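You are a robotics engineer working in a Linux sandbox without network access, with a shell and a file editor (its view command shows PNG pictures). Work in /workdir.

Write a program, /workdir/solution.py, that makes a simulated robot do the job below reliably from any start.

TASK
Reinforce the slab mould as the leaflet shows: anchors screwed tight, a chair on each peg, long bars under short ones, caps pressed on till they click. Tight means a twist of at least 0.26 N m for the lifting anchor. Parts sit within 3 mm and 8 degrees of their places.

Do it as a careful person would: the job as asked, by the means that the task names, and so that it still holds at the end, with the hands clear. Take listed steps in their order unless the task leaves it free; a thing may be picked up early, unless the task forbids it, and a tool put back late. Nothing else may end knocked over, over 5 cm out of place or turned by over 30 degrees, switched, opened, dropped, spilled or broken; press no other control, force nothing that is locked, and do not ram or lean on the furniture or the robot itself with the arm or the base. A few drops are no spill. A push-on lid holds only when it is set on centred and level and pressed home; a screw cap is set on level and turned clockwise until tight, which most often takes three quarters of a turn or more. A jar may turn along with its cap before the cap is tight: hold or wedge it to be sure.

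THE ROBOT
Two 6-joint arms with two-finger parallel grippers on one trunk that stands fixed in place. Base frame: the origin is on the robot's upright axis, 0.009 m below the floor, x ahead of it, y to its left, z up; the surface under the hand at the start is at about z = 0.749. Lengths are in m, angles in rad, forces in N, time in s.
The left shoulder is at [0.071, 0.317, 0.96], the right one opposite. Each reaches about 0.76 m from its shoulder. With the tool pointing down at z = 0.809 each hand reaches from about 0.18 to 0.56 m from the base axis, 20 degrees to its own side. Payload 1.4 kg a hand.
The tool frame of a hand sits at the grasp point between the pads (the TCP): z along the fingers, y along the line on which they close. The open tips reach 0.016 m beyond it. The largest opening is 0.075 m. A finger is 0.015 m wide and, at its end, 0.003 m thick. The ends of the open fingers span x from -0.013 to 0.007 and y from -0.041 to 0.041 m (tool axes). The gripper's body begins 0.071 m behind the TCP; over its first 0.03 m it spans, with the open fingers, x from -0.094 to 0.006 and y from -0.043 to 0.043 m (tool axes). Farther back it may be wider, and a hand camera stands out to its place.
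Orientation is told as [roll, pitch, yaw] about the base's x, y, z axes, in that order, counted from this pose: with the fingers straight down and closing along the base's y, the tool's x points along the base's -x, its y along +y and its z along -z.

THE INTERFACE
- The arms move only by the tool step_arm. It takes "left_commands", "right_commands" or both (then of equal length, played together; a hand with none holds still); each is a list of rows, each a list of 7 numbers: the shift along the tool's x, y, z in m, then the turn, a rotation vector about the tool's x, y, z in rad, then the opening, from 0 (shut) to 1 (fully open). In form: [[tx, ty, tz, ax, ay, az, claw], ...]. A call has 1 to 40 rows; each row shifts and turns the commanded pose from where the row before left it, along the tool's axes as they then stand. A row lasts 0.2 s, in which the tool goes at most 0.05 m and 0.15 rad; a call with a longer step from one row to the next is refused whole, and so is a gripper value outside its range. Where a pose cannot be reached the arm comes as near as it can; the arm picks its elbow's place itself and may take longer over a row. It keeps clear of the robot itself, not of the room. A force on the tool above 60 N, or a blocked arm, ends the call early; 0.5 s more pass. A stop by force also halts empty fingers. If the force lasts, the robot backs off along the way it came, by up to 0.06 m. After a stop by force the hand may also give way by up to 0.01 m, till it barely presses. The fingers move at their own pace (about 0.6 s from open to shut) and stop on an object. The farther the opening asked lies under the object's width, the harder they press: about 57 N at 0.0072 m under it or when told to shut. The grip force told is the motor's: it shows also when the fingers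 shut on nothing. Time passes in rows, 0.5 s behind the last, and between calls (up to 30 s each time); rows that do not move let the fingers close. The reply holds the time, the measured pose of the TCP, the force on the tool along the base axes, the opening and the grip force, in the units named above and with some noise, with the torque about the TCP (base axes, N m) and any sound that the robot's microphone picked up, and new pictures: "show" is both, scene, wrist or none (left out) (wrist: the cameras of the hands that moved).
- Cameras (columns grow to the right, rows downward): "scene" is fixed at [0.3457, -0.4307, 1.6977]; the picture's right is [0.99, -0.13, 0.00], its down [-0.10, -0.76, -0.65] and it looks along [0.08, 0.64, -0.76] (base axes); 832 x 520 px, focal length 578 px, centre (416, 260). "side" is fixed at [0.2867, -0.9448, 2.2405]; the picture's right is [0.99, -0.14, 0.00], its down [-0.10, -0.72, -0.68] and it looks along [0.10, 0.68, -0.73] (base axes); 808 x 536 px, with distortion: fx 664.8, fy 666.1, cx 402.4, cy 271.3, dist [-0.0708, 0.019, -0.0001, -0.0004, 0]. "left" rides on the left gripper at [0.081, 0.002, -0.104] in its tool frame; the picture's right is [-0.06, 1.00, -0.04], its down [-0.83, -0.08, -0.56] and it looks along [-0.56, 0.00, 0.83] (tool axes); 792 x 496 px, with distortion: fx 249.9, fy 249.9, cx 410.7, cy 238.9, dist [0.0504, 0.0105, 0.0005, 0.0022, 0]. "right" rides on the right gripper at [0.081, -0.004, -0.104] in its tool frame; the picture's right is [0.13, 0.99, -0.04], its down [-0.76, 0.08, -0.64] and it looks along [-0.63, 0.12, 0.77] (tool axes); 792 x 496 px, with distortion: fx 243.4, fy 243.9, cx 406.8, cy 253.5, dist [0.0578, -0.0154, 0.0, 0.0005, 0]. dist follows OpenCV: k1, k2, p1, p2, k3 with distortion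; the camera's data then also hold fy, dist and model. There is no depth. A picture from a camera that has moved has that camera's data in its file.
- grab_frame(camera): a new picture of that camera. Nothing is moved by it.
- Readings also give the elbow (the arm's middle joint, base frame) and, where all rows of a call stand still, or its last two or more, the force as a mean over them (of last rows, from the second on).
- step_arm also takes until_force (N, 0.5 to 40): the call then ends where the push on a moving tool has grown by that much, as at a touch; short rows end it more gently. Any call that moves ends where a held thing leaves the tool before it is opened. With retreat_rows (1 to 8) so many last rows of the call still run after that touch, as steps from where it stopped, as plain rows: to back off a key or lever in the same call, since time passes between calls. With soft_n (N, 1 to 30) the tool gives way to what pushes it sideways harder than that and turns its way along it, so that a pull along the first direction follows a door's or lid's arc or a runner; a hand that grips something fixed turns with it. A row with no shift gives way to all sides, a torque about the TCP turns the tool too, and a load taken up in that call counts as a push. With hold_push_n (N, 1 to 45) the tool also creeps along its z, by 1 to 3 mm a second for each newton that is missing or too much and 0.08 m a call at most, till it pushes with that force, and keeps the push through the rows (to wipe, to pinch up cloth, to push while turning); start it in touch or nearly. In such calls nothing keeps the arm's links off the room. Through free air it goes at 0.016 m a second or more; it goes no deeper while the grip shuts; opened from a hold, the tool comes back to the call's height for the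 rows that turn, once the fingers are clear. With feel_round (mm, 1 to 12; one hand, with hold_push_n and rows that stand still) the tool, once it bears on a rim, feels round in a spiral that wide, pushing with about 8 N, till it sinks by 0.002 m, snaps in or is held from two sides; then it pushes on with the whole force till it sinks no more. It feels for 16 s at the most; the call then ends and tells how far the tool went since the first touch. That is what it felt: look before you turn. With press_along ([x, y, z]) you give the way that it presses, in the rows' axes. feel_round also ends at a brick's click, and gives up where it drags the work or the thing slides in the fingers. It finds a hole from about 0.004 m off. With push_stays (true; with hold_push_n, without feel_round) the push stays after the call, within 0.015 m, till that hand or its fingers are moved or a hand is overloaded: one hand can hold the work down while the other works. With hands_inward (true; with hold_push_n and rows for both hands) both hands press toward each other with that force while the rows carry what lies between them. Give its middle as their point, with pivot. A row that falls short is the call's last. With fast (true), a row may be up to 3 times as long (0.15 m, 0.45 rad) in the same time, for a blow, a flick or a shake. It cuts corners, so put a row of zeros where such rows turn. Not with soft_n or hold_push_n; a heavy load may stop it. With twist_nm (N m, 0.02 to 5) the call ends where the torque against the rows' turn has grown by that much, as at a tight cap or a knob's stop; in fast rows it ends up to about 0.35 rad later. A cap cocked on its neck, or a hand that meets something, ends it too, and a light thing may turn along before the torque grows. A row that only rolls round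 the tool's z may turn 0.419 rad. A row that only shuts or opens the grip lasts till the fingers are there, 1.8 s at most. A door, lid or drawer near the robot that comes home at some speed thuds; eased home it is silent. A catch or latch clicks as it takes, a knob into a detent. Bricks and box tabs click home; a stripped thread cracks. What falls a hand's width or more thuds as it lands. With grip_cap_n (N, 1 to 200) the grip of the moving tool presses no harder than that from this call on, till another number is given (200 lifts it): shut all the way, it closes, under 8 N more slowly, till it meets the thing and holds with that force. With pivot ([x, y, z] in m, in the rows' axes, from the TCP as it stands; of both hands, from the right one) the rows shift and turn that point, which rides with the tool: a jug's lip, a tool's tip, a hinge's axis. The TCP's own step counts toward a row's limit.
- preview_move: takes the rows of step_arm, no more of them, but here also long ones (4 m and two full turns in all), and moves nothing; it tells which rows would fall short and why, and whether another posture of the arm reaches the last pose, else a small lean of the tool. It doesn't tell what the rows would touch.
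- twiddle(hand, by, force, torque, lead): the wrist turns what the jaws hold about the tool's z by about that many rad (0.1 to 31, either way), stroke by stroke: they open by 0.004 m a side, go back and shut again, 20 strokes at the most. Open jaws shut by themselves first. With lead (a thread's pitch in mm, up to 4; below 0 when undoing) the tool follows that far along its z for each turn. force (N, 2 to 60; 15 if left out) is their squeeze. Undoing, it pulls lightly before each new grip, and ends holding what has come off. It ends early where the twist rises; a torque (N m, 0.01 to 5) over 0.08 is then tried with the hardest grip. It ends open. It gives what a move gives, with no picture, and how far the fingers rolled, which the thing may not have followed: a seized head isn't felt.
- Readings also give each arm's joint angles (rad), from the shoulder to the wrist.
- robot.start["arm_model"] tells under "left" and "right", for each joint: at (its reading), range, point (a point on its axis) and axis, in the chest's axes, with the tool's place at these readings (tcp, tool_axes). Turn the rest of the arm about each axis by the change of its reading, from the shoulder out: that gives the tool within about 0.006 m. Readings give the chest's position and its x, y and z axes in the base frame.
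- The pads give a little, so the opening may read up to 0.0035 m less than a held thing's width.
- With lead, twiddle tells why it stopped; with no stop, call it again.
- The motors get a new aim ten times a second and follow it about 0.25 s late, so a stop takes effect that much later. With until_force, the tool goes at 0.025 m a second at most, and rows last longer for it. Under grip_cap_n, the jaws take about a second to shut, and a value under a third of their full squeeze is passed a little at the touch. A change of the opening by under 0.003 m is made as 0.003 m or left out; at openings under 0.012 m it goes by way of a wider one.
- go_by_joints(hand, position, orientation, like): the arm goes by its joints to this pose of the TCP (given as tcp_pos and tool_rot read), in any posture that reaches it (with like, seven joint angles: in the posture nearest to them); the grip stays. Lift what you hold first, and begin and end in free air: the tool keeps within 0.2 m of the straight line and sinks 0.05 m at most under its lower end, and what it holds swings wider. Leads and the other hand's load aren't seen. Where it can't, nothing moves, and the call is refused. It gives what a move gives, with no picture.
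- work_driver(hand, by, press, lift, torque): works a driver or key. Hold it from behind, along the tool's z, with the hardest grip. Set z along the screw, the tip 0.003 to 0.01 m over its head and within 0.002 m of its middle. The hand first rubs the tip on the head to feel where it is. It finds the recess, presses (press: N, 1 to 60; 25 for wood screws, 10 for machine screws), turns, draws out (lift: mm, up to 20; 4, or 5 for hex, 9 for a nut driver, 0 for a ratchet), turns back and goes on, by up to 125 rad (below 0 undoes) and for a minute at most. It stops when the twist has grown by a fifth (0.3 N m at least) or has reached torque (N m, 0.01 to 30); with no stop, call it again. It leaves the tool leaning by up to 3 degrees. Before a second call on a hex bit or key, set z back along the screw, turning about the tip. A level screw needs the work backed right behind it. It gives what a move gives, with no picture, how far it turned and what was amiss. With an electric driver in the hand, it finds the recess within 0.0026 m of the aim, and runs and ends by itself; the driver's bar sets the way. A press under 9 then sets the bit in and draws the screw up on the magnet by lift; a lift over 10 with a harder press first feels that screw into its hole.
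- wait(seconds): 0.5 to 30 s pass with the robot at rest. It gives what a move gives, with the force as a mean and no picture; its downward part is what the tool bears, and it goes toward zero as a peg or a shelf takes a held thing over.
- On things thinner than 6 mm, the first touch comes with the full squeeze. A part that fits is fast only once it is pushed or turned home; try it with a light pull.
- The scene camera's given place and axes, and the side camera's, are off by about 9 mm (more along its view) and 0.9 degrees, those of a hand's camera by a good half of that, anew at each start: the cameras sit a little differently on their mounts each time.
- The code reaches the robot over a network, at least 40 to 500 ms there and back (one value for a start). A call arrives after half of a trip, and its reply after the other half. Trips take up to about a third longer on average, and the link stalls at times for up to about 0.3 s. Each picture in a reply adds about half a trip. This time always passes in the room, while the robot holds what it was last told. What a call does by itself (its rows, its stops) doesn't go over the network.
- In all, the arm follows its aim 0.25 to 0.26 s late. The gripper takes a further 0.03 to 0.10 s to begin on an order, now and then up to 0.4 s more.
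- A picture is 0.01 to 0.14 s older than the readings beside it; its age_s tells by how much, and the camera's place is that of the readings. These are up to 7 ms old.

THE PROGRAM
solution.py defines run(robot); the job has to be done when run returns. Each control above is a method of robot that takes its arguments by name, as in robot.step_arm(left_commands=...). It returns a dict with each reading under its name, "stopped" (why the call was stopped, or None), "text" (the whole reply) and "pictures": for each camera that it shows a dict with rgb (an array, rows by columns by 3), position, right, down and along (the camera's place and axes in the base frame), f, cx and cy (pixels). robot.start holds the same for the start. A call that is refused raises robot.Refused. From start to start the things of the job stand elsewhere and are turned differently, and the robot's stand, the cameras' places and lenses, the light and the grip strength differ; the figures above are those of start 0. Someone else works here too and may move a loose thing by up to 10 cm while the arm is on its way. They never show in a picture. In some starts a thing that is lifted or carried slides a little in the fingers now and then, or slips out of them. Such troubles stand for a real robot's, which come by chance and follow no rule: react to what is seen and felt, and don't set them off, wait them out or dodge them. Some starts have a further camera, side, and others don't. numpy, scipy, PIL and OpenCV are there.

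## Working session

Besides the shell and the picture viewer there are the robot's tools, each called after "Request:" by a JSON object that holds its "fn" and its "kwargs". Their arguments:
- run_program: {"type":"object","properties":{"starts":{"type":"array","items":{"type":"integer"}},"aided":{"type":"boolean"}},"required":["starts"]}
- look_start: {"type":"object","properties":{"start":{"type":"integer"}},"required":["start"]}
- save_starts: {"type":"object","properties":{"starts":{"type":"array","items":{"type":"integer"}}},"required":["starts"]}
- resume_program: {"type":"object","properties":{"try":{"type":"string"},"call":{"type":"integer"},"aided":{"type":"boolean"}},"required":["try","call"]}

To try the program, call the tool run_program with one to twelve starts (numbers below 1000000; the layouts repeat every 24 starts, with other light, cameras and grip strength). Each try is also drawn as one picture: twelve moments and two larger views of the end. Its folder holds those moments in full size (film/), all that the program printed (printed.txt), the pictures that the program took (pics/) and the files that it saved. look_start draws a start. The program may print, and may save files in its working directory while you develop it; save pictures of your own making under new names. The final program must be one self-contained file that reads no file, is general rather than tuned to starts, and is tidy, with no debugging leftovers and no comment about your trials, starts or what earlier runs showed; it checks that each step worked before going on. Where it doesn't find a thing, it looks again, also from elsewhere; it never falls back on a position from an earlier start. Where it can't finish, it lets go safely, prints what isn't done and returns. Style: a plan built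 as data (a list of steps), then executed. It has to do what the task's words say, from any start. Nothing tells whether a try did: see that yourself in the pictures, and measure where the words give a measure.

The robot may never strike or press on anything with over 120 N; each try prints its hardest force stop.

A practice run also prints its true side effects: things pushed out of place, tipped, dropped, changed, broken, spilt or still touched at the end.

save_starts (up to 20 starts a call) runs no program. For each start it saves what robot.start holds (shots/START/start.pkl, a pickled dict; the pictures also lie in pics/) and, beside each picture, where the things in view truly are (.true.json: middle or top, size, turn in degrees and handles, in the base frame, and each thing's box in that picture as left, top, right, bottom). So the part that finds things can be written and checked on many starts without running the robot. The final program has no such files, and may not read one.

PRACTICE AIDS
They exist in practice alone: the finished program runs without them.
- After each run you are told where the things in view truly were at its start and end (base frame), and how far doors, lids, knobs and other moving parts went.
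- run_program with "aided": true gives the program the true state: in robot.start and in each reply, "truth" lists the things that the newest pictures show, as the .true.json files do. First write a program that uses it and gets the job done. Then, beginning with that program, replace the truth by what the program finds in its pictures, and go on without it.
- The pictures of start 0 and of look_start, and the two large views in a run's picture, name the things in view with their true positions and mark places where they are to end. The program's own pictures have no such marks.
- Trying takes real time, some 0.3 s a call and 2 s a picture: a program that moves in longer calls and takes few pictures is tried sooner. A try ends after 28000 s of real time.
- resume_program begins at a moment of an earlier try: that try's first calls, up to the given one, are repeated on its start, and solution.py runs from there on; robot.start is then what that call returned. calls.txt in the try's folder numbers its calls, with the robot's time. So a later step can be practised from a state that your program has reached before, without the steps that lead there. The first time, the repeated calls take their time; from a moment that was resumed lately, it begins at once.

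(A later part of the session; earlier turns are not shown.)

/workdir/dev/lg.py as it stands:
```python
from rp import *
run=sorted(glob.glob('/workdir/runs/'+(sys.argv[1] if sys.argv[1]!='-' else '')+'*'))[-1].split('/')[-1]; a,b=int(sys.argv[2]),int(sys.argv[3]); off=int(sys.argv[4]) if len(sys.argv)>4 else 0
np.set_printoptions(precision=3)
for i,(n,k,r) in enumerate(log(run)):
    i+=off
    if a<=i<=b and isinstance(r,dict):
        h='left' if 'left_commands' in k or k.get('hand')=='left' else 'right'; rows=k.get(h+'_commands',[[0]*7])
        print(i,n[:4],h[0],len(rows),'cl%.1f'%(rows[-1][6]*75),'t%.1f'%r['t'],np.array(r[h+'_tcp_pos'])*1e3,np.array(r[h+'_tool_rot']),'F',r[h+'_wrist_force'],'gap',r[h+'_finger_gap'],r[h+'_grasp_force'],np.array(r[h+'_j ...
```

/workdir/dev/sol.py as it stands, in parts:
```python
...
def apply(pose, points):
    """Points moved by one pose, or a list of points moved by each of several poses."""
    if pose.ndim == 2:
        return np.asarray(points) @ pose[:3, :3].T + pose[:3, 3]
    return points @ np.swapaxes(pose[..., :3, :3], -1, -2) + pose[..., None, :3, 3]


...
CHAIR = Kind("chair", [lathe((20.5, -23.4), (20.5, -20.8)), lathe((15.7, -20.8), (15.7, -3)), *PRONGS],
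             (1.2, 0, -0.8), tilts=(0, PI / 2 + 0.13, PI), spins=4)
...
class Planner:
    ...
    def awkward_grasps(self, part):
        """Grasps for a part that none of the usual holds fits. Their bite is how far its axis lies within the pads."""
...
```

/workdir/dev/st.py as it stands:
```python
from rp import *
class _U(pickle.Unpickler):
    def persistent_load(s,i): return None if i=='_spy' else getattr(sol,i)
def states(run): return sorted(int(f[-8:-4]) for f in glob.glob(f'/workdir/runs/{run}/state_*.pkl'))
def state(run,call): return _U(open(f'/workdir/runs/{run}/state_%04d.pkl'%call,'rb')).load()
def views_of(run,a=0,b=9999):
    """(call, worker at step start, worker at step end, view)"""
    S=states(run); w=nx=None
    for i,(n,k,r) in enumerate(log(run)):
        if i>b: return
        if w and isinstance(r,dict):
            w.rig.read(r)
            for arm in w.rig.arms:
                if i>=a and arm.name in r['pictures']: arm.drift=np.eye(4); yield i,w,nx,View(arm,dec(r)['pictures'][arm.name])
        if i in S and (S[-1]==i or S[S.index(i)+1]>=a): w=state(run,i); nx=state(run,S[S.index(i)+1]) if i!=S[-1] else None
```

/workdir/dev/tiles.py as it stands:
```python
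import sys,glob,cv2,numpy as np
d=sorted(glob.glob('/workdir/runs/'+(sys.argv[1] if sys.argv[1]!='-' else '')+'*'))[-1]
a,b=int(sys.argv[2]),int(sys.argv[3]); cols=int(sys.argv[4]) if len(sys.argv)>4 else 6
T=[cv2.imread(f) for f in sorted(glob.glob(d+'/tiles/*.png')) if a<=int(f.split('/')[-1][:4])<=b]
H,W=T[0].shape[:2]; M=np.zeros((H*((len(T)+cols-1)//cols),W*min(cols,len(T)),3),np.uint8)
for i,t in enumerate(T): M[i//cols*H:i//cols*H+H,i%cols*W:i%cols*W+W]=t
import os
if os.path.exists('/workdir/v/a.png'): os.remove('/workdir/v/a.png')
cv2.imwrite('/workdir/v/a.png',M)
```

```bash
cd /workdir; for r in runs/03[67]*; do echo ${r#*start} $(awk '/ seat /{s=$3" "$4" "$5} / stroke /{if(s!="")print s; s=""}' $r/notes.txt); done | paste - - ; grep -E "^(10[3-9]|11[0-7]) " runs/037_start330/notes.txt | cut -c1-120; cd dev; python3 lg.py 037_start330 109 116 | cut -c1-150; python3 tiles.py 037_start330 103 106 4; cat pic.py
```

```text
312 [-0.6 -0.1 -1.8] [-0.293 -0.496 -1.4]	313 [-0.265 0.257 -0.54] [2.0 -0.1 1.8]
314 [-0.012 -0.437 1.2] [-0.1 0.8 -2.0]	315 [-0.9 0.7 -2.0] [-0.5 0.4 -1.7]
316 [-0.596 -0.533 -0.239] [-0.507 0.031 -0.605]	317 [-0.2 -0.2 -1.6] [-1.1 0.698 -1.4]
318 [-0.3 1.2 -2.0] [-0.1 0.1 -2.4]	319 [0.832 0.259 -1.2] [-1.6 0.6 -2.3]
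320 [-0.5 -0.1 -2.0] [-1.2 0.6 -3.2]	321 [-0.154 0.314 -0.199] [-0.407 0.212 0.339]
322 [-0.947 -0.461 -0.272] [-0.184 -0.28 1.3]	323
324 [0.074 -0.484 -0.617] [-0.315 -0.248 -1.4]	325 [-0.887 -0.303 -1.2] [-0.665 -0.369 -0.959]
326 [-0.9 0.0 -1.7] [-0.763 -0.422 -1.2]	327 [-0.739 -0.187 -1.4] [-0.018 0.049 -0.251]
328 [-0.531 0.051 -0.346] [-0.372 -0.765 -0.318]	329 [-0.7 0.0 -3.1] [-0.1 0.0 -2.9]
330 [-1.3 0.277 0.972] [0.3 -0.2 -2.7] [-0.4 0.6 -3.2]	331 [-0.7 -0.7 -2.5] [-1.5 -0.7 -2.7]
332 [-0.2 0.3 -1.9] [-0.9 -0.2 -2.7]	333
334 [-0.293 -0.03 -1.4] [0.061 0.162 -0.71]	335 [-0.142 -0.084 -0.503] [-0.065 -0.135 -0.089]
103 register 0.83 529 [-0.3 -0.4 -1.3 1.1 2.0 -0.3]
103 hold 32.10 0.97 210 [-0.2 0.1 0.4 2.1 -13.4 -1.1]
104 servo 0.00 [1.3 -1.0 -1.6 0.2 -2.8 -0.7] [7.9 -6.3 -1.4]
105 servo 0.00 [-1.1 0.8 -2.9 3.7 2.4 0.9] [8.0 -6.6 -1.7]
106 servo 0.00 [0.8 -0.4 -0.1 -2.1 -6.1 -3.2] [-1.2 0.2 -1.0]
106 register 0.80 607 [0.592 -0.496 0.551 -0.26 -0.308 -0.877]
106 hold 32.10 0.91 210 [-0.1 -0.0 0.2 -1.3 -2.1 0.7]
107 servo 0.00 [0.5 -0.7 1.8 -0.9 -2.6 -0.4] [4.2 -2.6 -1.4]
108 servo 0.00 [-0.348 -0.301 0.279 0.493 0.732 -0.451] [2.9 -2.5 -1.6]
109 servo 0.50 [0.1 -0.6 3.5 -0.0 0.0 -1.6] [4.1 -5.0 5.4]
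110 servo 3 [-1.1 0.2 3.0 2.2 4.0 -1.6] [-3.2 1.8 1.4]
110 seat [-1.3 0.277 0.972]
111 stroke 33 3.31 [-0.09 0.01 0.1] [-7.9 3.6 -0.1] [0.291 -1.3 0.523] False
115 servo 0.00 [0.0 -0.0 2.7 -5.4 -0.6 -0.1] [-2.2 1.1 -0.4]
116 take 0.00
117 TROUBLE the anchor is not where it was 
117 LEG right 4.92 False [0.534 -0.196 0.753] [0.554 -0.245 0.753]
109 step l 1 cl0.0 t404.9 [493.6  57.4 827.5] [-0.059 -0.45   1.134] F [4.1, -5.0, 5.4] gap 0.0321 52.1 [0.58 0.99 0.96 1.2  2.03 1.7 ]
110 step l 1 cl0.0 t405.9 [492.6  58.1 826.7] [-0.056 -0.45   1.134] F [-3.2, 1.8, 1.4] gap 0.0321 52.1 [0.58 0.99 0.96 1.2  2.02 1.7 ]
111 step l 33 cl0.0 t413.4 [502.4  62.1 826.7] [ 0.092 -0.436 -2.234] F [-7.9, 3.6, -0.1] gap 0.0321 52.4 [ 0.43  1.01  0.92  1.22  1.12 -1.79]
112 go_b l 1 cl0.0 t414.6 [503.7  62.8 828. ] [ 0.096 -0.438 -2.232] F [-0.9, 1.5, 1.5] gap 0.0321 52.1 [ 0.43  1.01  0.92  1.22  1.12 -1.79]
113 step l 3 cl60.3 t416.0 [502.6  64.5 828.2] [ 0.089 -0.44  -2.229] F [-3.3, 1.6, -0.3] gap 0.0601 0.1 [ 0.42  1.01  0.92  1.23  1.12 -1.79]
114 step l 18 cl60.3 t420.4 [495.4  59.1 829.4] [-0.07  -0.253  0.923] F [-0.7, 0.6, -0.4] gap 0.0601 0.1 [0.5  0.92 1.07 1.04 1.81 1.4 ]
115 step l 1 cl60.3 t421.3 [494.1  58.8 828.1] [-0.065 -0.251  0.927] F [-2.2, 1.1, -0.4] gap 0.0601 0.0 [0.5  0.92 1.07 1.04 1.81 1.41]
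116 step l 3 cl0.0 t423.2 [493.7  59.3 828.4] [-0.061 -0.249  0.928] F [1.8, -1.2, 0.3] gap 0.0 36.0 [0.5  0.92 1.07 1.05 1.81 1.41]
# pic.py RUN call [call...] : hand-camera pictures of those calls
from rp import *
run=sorted(glob.glob('/workdir/runs/'+sys.argv[1]+'*'))[-1].split('/')[-1]; W=list(map(int,sys.argv[2:])); T=[]
for i,(n,k,r) in enumerate(log(run)):
    if i in W and isinstance(r,dict):
        for c,p in dec(r)['pictures'].items():
            im=(255*(p['rgb']/255.)**.75).astype(np.uint8)[:430,130:690].copy(); cv2.putText(im,f'{i} {c}',(2,14),0,.5,(255,0,0)); T.append(im)
    if i>max(W): break
save(mont(T,min(len(T),2)))
```

```bash
cd /workdir; grep -E "LEG" runs/037_start330/notes.txt | awk '$1>=919' | cut -c1-90 | head -16; tail -12 runs/037_start332/notes.txt | cut -c1-150; cd dev; cat > t59.py <<'E'
from st import *
np.set_printoptions(precision=2)
for run,c in (('037_start330',919),('037_start332',399)):
    w=state(run,c); b=w.bench
    for empty in (0,1):
        if empty: b.parts=b.loose
        for p in [p for p in b.loose if p.kind is CHAIR]:
            print(run,empty,apply(inv(b.ground),p.middle)/b.size,[(t.arm.name[0],round(float(t.cost),1)) for t in w.planner.awkward_grasps(p)])
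E
time python3 t59.py
```

```text
919 LEG left inf True [0.799 -0.243 0.761] [0.439 0.021 0.781]
979 LEG left inf True [0.799 -0.243 0.761] [0.439 0.021 0.781]
990 LEG right 3.55 False None [0.36 -0.115 0.761]
999 LEG left 1.28 True [0.36 -0.115 0.761] [0.439 0.021 0.781]
1035 LEG left inf True [0.649 -0.035 0.755] [0.447 0.229 0.781]
1101 LEG left inf True [0.65 -0.068 0.761] [0.447 0.229 0.781]
1125 LEG left inf True [0.649 -0.083 0.761] [0.447 0.229 0.781]
1146 LEG right 10.34 False [0.65 -0.089 0.761] [0.35 -0.253 0.755]
1170 LEG right 13.05 False [0.656 -0.103 0.761] [0.356 -0.223 0.755]
1191 LEG right 9.52 False [0.651 -0.106 0.761] [0.404 -0.286 0.755]
1218 LEG right 12.77 False [0.657 -0.099 0.761] [0.353 -0.208 0.755]
1240 LEG right 8.12 False [0.654 -0.108 0.761] [0.52 -0.259 0.755]
1261 LEG right 9.83 False [0.655 -0.11 0.761] [0.365 -0.27 0.755]
1280 LEG left inf True [0.67 -0.083 0.755] [0.447 0.229 0.781]
1293 LEG right 5.91 False None [0.474 -0.259 0.755]
1302 LEG right 4.47 False [0.474 -0.259 0.755] [0.369 -0.142 0.761]
1422 search ['chair'] [('chair', 0.26), ('chair', 0.25), ('chair', 0.17)]
1433 search ['chair'] [('chair', 0.54), ('chair', 0.34), ('chair', 0.33)]
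1436 search ['chair'] [('chair', 0.54), ('chair', 0.34), ('chair', 0.33)]
1438 search ['chair'] [('chair', 0.44), ('chair', 0.3), ('chair', 0.3)]
1441 search ['chair'] [('chair', 0.44), ('chair', 0.3), ('chair', 0.3)]
1444 search ['chair'] [('chair', 0.21), ('chair', 0.2), ('chair', 0.2)]
1447 search ['chair'] [('chair', 0.21), ('chair', 0.2), ('chair', 0.2)]
1450 search ['chair'] [('chair', 0.21), ('chair', 0.2), ('chair', 0.2)]
1453 search ['chair'] [('chair', 0.21), ('chair', 0.2), ('chair', 0.2)]
1456 search ['chair'] [('chair', 0.21), ('chair', 0.2), ('chair', 0.2)]
1459 search ['chair'] [('chair', 0.21), ('chair', 0.2), ('chair', 0.2)]
1462 search ['chair'] [('chair', 0.21), ('chair', 0.2), ('chair', 0.2)]
037_start330 0 [ 330.17 -375.4    23.4 ] [('l', inf), ('l', inf), ('r', inf), ('r', 3.0)]
037_start330 0 [ 191.13 -135.7    23.4 ] [('l', 8.8), ('l', inf), ('r', 8.1), ('r', 8.6)]
037_start330 1 [ 330.17 -375.4    23.4 ] [('l', inf), ('l', inf), ('r', 4.6), ('r', 3.7)]
037_start330 1 [ 191.13 -135.7    23.4 ] [('l', inf), ('l', 5.0), ('r', 6.0), ('r', 6.2)]
037_start332 0 [159.07  -4.11  23.4 ] [('l', inf), ('l', inf), ('r', inf), ('r', inf)]
037_start332 0 [160.24 -77.47  23.4 ] [('l', inf), ('l', inf), ('r', inf), ('r', inf)]
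037_start332 1 [159.07  -4.11  23.4 ] [('l', inf), ('l', inf), ('r', inf), ('r', inf)]
037_start332 1 [160.24 -77.47  23.4 ] [('l', inf), ('l', inf), ('r', inf), ('r', inf)]
real	0m19.501s
user	0m19.454s
sys	0m0.204s
```

View /workdir/runs/037_start332/film.png

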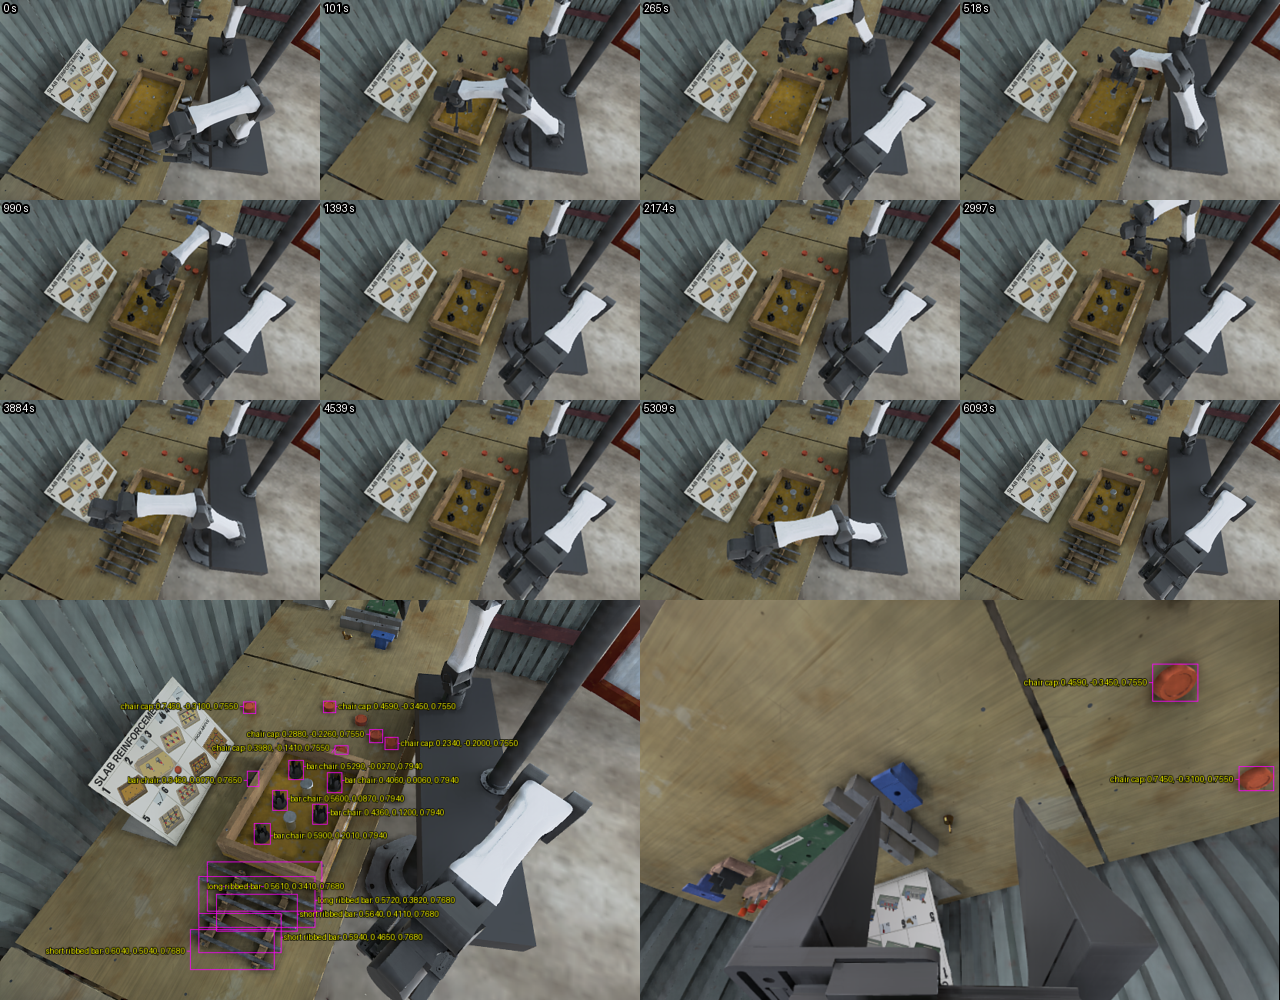

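```bash
cd /workdir; ls; wc -l src/*; cat build.sh; cat src/s9_job.py
```

```text
__pycache__
build.sh
cal
dev
last.sh
n.sh
old
pics
runs
shots
solution.py
src
start0
v
   122 src/s1_geometry.py
   206 src/s2_arms.py
   147 src/s3_view.py
   206 src/s4_calibration.py
   197 src/s5_things.py
   238 src/s6_finding.py
   152 src/s7_moving.py
   306 src/s8a_planning.py
   371 src/s8b_hands.py
   287 src/s9_job.py
    55 src/z_debug.py
  2287 total
#!/bin/bash
# build.sh [final] | [resume RUN CALL [UNTIL]] | [until N] | [extra files]
cd /workdir; cat src/s[0-9]*.py > dev/sol.py
if [ "$1" = final ]; then grep -v "# DEBUG" dev/sol.py > solution.py
else cat dev/sol.py src/z_debug.py > solution.py
  if [ "$1" = resume ]; then printf "_G.update(resume='/workdir/runs/%s/state_%04d.pkl', until=%s)\n" $2 $3 ${4:-99} >> solution.py
  elif [ "$1" = until ]; then echo "_G['until']=$2" >> solution.py
  elif [ -n "$1" ]; then cat $@ >> solution.py; fi
fi
printf "\ndef note(*a): pass\ndef show(*a): pass\n" >> dev/sol.py; python3 -m py_compile solution.py
# ---------------------------------------------------------------------------- the job

@dataclass(eq=False)
class Step:
    """One part and its place: nominal millimetres from the middle of the mould's floor, and its turn."""
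    kind: Kind
    place: np.ndarray
    turned: np.ndarray = field(default_factory=lambda: np.eye(4))

    def __str__(self):
        return f"{self.kind.name} at {self.place[0]:.0f}, {self.place[1]:.0f} mm"


PLAN = ([Step(ANCHOR, stud + 28.2 * UP) for stud in STUDS]
        + [Step(CHAIR, peg + 23.4 * UP) for peg in PEGS]
        + [Step(LONG_BAR, np.array([x, 0, 25.4]), turn(0, PI / 2) @ turn(2, PI / 2)) for x in (60, -60)]
        + [Step(SHORT_BAR, np.array([0, y, 35.4]), turn(1, PI / 2)) for y in (-110, 0, 110)]
        + [Step(CAP, peg + 48 * UP) for peg in PEGS])
ATTEMPTS = 16
DEAREST_WAY = 10


def bench_cells(bench):
    cells = bench.dropped(plane_cells(bench.ground @ shift(0.05), (0.3, 0.55), 0.02).reshape(-1, 3)) + 0.012 * UP
    return cells[(bench.clearance(shift(*cells.T), np.zeros((1, 4))) > 0.01) & (cells[:, 0] > 0.1)]


def survey(rig, postures):
    """Calibrate the arms and find the mould. Returns the bench and the views that were taken."""
    for arm in rig.arms:
        rig.command(arm, arm.motors)
        arm.opening = FULL_GAP
    views = [view for joints in postures for view in rig.play({arm: [joints] for arm in rig.arms}, look=True)[1]]
    calibration = Calibration(rig.arms, views)
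    rig.play({arm: [PARKED[arm.name]] for arm in rig.arms})
    points = calibration.solve()
    bench = Bench(calibration.views, points)
    mover, cells = Mover(rig, bench), bench_cells(bench)
    for arm in rig.arms:
        views = []
        for peg in PEGS[[1, 2, 4, 5]]:
            around = apply(bench.mould.pose, (ring(50, 0)[::3] + peg * 0.6) * bench.size)
            views.append(mover.look_at(around, arms=[arm], unlike=views[-1:]))
            calibration.add(views[-1])
    for _ in range(8):
        calibration.add(mover.look_at(cells, need=unseen(bench, calibration.views, cells)))
    points = calibration.solve()
    return Bench(calibration.views, points), calibration.views


def unseen(bench, views, cells):
    """How much each cell still needs to be looked at."""
    return np.exp(-3 * sum(bench.worth(view, view.pose[None], cells)[0] ** 2 for view in views))


def sits(part, pose):
    """Whether a part is at a pose, with some allowance for what the cameras miss."""
    off = misfit(part, pose)
    return norm(off[:2]) < 0.002 and abs(off[2]) < 0.0023 and norm(off[3:]) < 0.1


def is_set_on(part, goal):
    """Whether a part stands on its seat, or has gone part of the way home from there."""
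    start = shift(z=PROUD[part.kind] * part.size) @ goal
    off = misfit(part, start)
    engaged = PROUD[part.kind] and off[2] > 0 and norm(off[:2]) < 0.004 and norm(off[3:]) < 0.12
    return engaged or sits(part, start)


class Worker(Hands):
    """Carries out the steps of the plan and checks each one."""

    def __init__(self, rig, bench):
        super().__init__(rig, bench)
        self.chosen = self.last_seen = None
        self.done = {}

    @property
    def to_do(self):
        return [step for step in PLAN if step not in self.done]

    def search(self, kinds, views, around=None):
        """Look, from more and more places, till parts of some kinds are found."""
        cells = bench_cells(self.bench)
        for count in range(14):
            doubtful = []
            if len(views) >= 3:
                kinds, doubtful = find_parts(self.bench, views, kinds)
                note("search", [k.name for k in kinds], [(d.kind.name, round(float(d.match), 2)) for d in doubtful[:3]])  # DEBUG
            if not kinds:
                return
            doubtful = [part for part in doubtful if part.kind in kinds and part.match > 0.35]
            if doubtful and count % 2 == 0:
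                views.append(self.look_at(doubtful[0].solid.corners[::4], unlike=views[-2:]))
            else:
                near = 1 if around is None else np.exp(-(norm((cells - around)[:, :2], axis=1) / (0.1 + 0.04 * count)) ** 2)
                views.append(self.look_at(cells, need=near * unseen(self.bench, views, cells), unlike=views[-1:]))

    def measure(self, part, pose, view):
        """See how a part sits. One view will do for a small part that it shows clearly at the pose it should have."""
        seen = self.sight(view, part, 4) if part.kind in (CHAIR, CAP) else None
        if seen and seen.match > 0.6 and seen.seen > 100 and sits(seen, pose):
            part.move(seen.pose)
        else:
            self.inspect(part, [view])

    def fetch(self, touch):
        """Pick a part up, or drag it and see where it has got to."""
        part = self.chosen = touch.part
        if not touch.drag.any():
            self.grasp(touch)
            self.check_hold(self.lift(touch.arm))
        else:
            self.drag(touch)
            self.bench.parts.remove(part)
            self.search([part.kind], [], part.middle)

    def rescue(self, parts):
        """Get at one of some parts that lie badly, or first at a neighbour that is in the way."""
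        touch = cheapest(map(self.planner.last_resort, parts))
        if touch.cost > 6:
            others = [part for part in self.bench.loose if part not in parts and part.kind not in BARS
                      and norm(part.middle - touch.part.middle) < 0.13]
            touch = cheapest([touch, *map(self.planner.last_resort, others)])
        note("ASIDE" if touch.part not in parts else "ODD" if not touch.drag.any() else "PUSH", touch.cost, touch.arm.name, touch.part.middle, touch.arm.joints_for(touch.tool), touch.drag)  # DEBUG
        if touch.cost == np.inf:
            raise Trouble(f"no way was found to get at the {touch.part.kind.name}")
        self.fetch(touch)

    def advance(self, parts, step):
        """Take one of some parts a leg nearer to a step's goal."""
        goal = self.goal_of(step)
        leg = self.planner.next_leg(parts, goal)
        note("LEG", (leg.grasp.arm if leg.grasp else self.rig.carrier).name, leg.cost, leg.target is goal, leg.grasp and leg.grasp.part.middle, leg.target[:3, 3])  # DEBUG
        if leg.grasp and (leg.cost > DEAREST_WAY or leg.grasp.cost > 3):
            self.rescue(parts)
            return
        if leg.grasp:
            self.fetch(leg.grasp)
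        elif leg.cost > DEAREST_WAY:
            leg = self.planner.put_away(self.rig.carrier)
            note("AWAY", leg.cost, leg.target[:3, 2:].T)  # DEBUG
        arm, part = self.rig.carrier, self.rig.carrier.held
        if leg.target is not goal:
            self.set_down(arm, leg.target)
            return
        target = self.carry(arm, shift(z=PROUD[part.kind] * part.size) @ goal, exact=True)
        self.seat(arm, target)
        part.move(target)
        if part.kind is ANCHOR:
            self.fasten(part, step)
        else:
            self.let_go(arm)
            self.measure(part, target, self.register(self.lift(arm)))

    def fasten(self, part, step):
        """Screw or press a part that is set on its seat."""
        goal = self.goal_of(step)
        if part.kind is ANCHOR:
            self.screw(part, goal)
            arm = self.rig.carrier
            self.let_go(arm)
            self.inspect(part, [self.register(self.lift(arm))])
        elif part.kind is CAP:
            if not self.rig.clicked:
                self.press(part)
            if not self.rig.clicked:
                self.inspect(part)
                if part.middle[2] - goal[2, 3] > PROUD[CAP] * part.size / 2 or not is_set_on(part, goal):
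                    raise Trouble("the cap has not gone home")
            self.rig.clicked = False
            part.move(goal)
        self.accept(part, step)

    def accept(self, part, step):
        """Count a step as done if its part sits as it should."""
        note("SITS", part.kind.name, -misfit(part, self.goal_of(step)).reshape(2, 3) @ self.bench.ground[:3, :3] * 1e3)  # DEBUG
        if sits(part, self.goal_of(step)):
            self.bench.fixed.append(part)
            self.done[step] = part

    def recover(self, trouble):
        """Draw the hands back after a mishap, forget the place of a part that has gone astray, and look for harm."""
        lost = trouble.part if isinstance(trouble, Lost) else None
        if lost:
            self.bench.parts.remove(lost)
            self.last_seen = lost.middle
        for arm in self.rig.arms:
            if lost and arm.held is lost:
                arm.held, self.last_seen = None, arm.tool[:3, 3]
            if self.bench.clearance(arm.tool[None], self.balls(arm), arm.held)[0] < 0.01:
                self.lift(arm, look=False)
        if not self.rig.carrier and min(norm(arm.tool[:3, 3] - self.bench.mould.middle) for arm in self.rig.arms) < 0.2:
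            self.review()

    def review(self):
        """See whether the chairs that no bar holds yet have been knocked, and take their steps up anew if so."""
        bars = [part for part in self.bench.fixed if part.kind in BARS]
        for step, chair in list(self.done.items()):
            if chair.kind is CHAIR and all(bar.solid.distance(chair.middle) > 0.01 for bar in bars):
                self.bench.fixed.remove(self.done.pop(step))
                self.measure(chair, self.goal_of(step), self.register(self.look_at(chair.solid.corners[::6])))
                self.accept(chair, step)

    def goal_of(self, step):
        """The pose that a step's part is to have. A cap goes where its chair has been seen to stand."""
        goal = self.bench.mould.pose @ shift(*step.place * self.bench.size) @ step.turned
        if step.kind is CAP:
            chair = min((part for part in self.bench.fixed if part.kind is CHAIR),
                        key=lambda part: norm(part.middle - goal[:3, 3]))
            goal[:2, 3] = (goal[:2, 3] + chair.middle[:2]) / 2
        return goal

    def attempt(self, step):
        """Do the next thing that a step needs. Returns whether it is done, or an earlier step has to come first."""
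        if step is not self.to_do[0]:
            return True
        kind, goal = step.kind, self.goal_of(step)
        loose = [part for part in self.bench.loose if part.kind is kind]
        nearby = [part for part in loose if norm((part.middle - goal[:3, 3])[:2]) < 0.045]
        arm = self.rig.carrier
        if arm and arm.held.kind is kind:
            self.advance([arm.held], step)
        elif arm:
            self.set_down(arm, self.planner.put_away(arm).target)
        elif nearby and is_set_on(nearby[0], goal):
            self.fasten(nearby[0], step)
        elif loose:
            self.advance(nearby or [part for part in loose if part is self.chosen] or loose, step)
        else:
            self.search([kind], [], self.last_seen)
        return step in self.done

    def withdraw(self):
        """Put down whatever is held and take both hands out of the way."""
        if self.rig.carrier:
            self.set_down(self.rig.carrier, self.planner.put_away(self.rig.carrier).target)
        self.park(self.rig.arms)
        return True

    def persist(self, action, attempts):
        """Repeat an action till it tells of success, making good what goes wrong on the way."""
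        trouble = None
        for _ in range(attempts):
            try:
                if trouble:
                    pending, trouble = trouble, None
                    self.recover(pending)
                if action():
                    return
            except MISHAPS as mishap:
                note("TROUBLE", mishap, "" if isinstance(mishap, Trouble) else ("CRASH", [(f.name, f.lineno) for f in __import__("traceback").extract_tb(mishap.__traceback__)]))  # DEBUG
                trouble = mishap
        raise trouble or Trouble("the part does not come to sit in its place")

    def do(self, step):
        self.persist(lambda: self.attempt(step), ATTEMPTS)


def prepare(rig, swings=(0, 0.15, -0.15)):
    """Find the bench and its parts. If that fails, look again with the arms swung aside."""
    try:
        bench, views = survey(rig, SURVEY + swings[0] * np.eye(6)[0])
    except MISHAPS:
        if len(swings) == 1:
            raise
        return prepare(rig, swings[1:])
    worker = Worker(rig, bench)
    worker.search([step.kind for step in PLAN], list(views))
    return worker


def run(robot):
    try:
        worker = prepare(Rig(robot))
    except MISHAPS as mishap:
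        print(f"Nothing is done: {mishap}.")
        return
    try:
        while worker.to_do:
            worker.do(worker.to_do[0])
    except MISHAPS as mishap:
        print(f"Stopped: {mishap}. Not done: {'; '.join(map(str, worker.to_do))}.")
    try:
        worker.persist(worker.withdraw, 4)
    except MISHAPS as mishap:
        print(f"The hands are not clear: {mishap}.")
```

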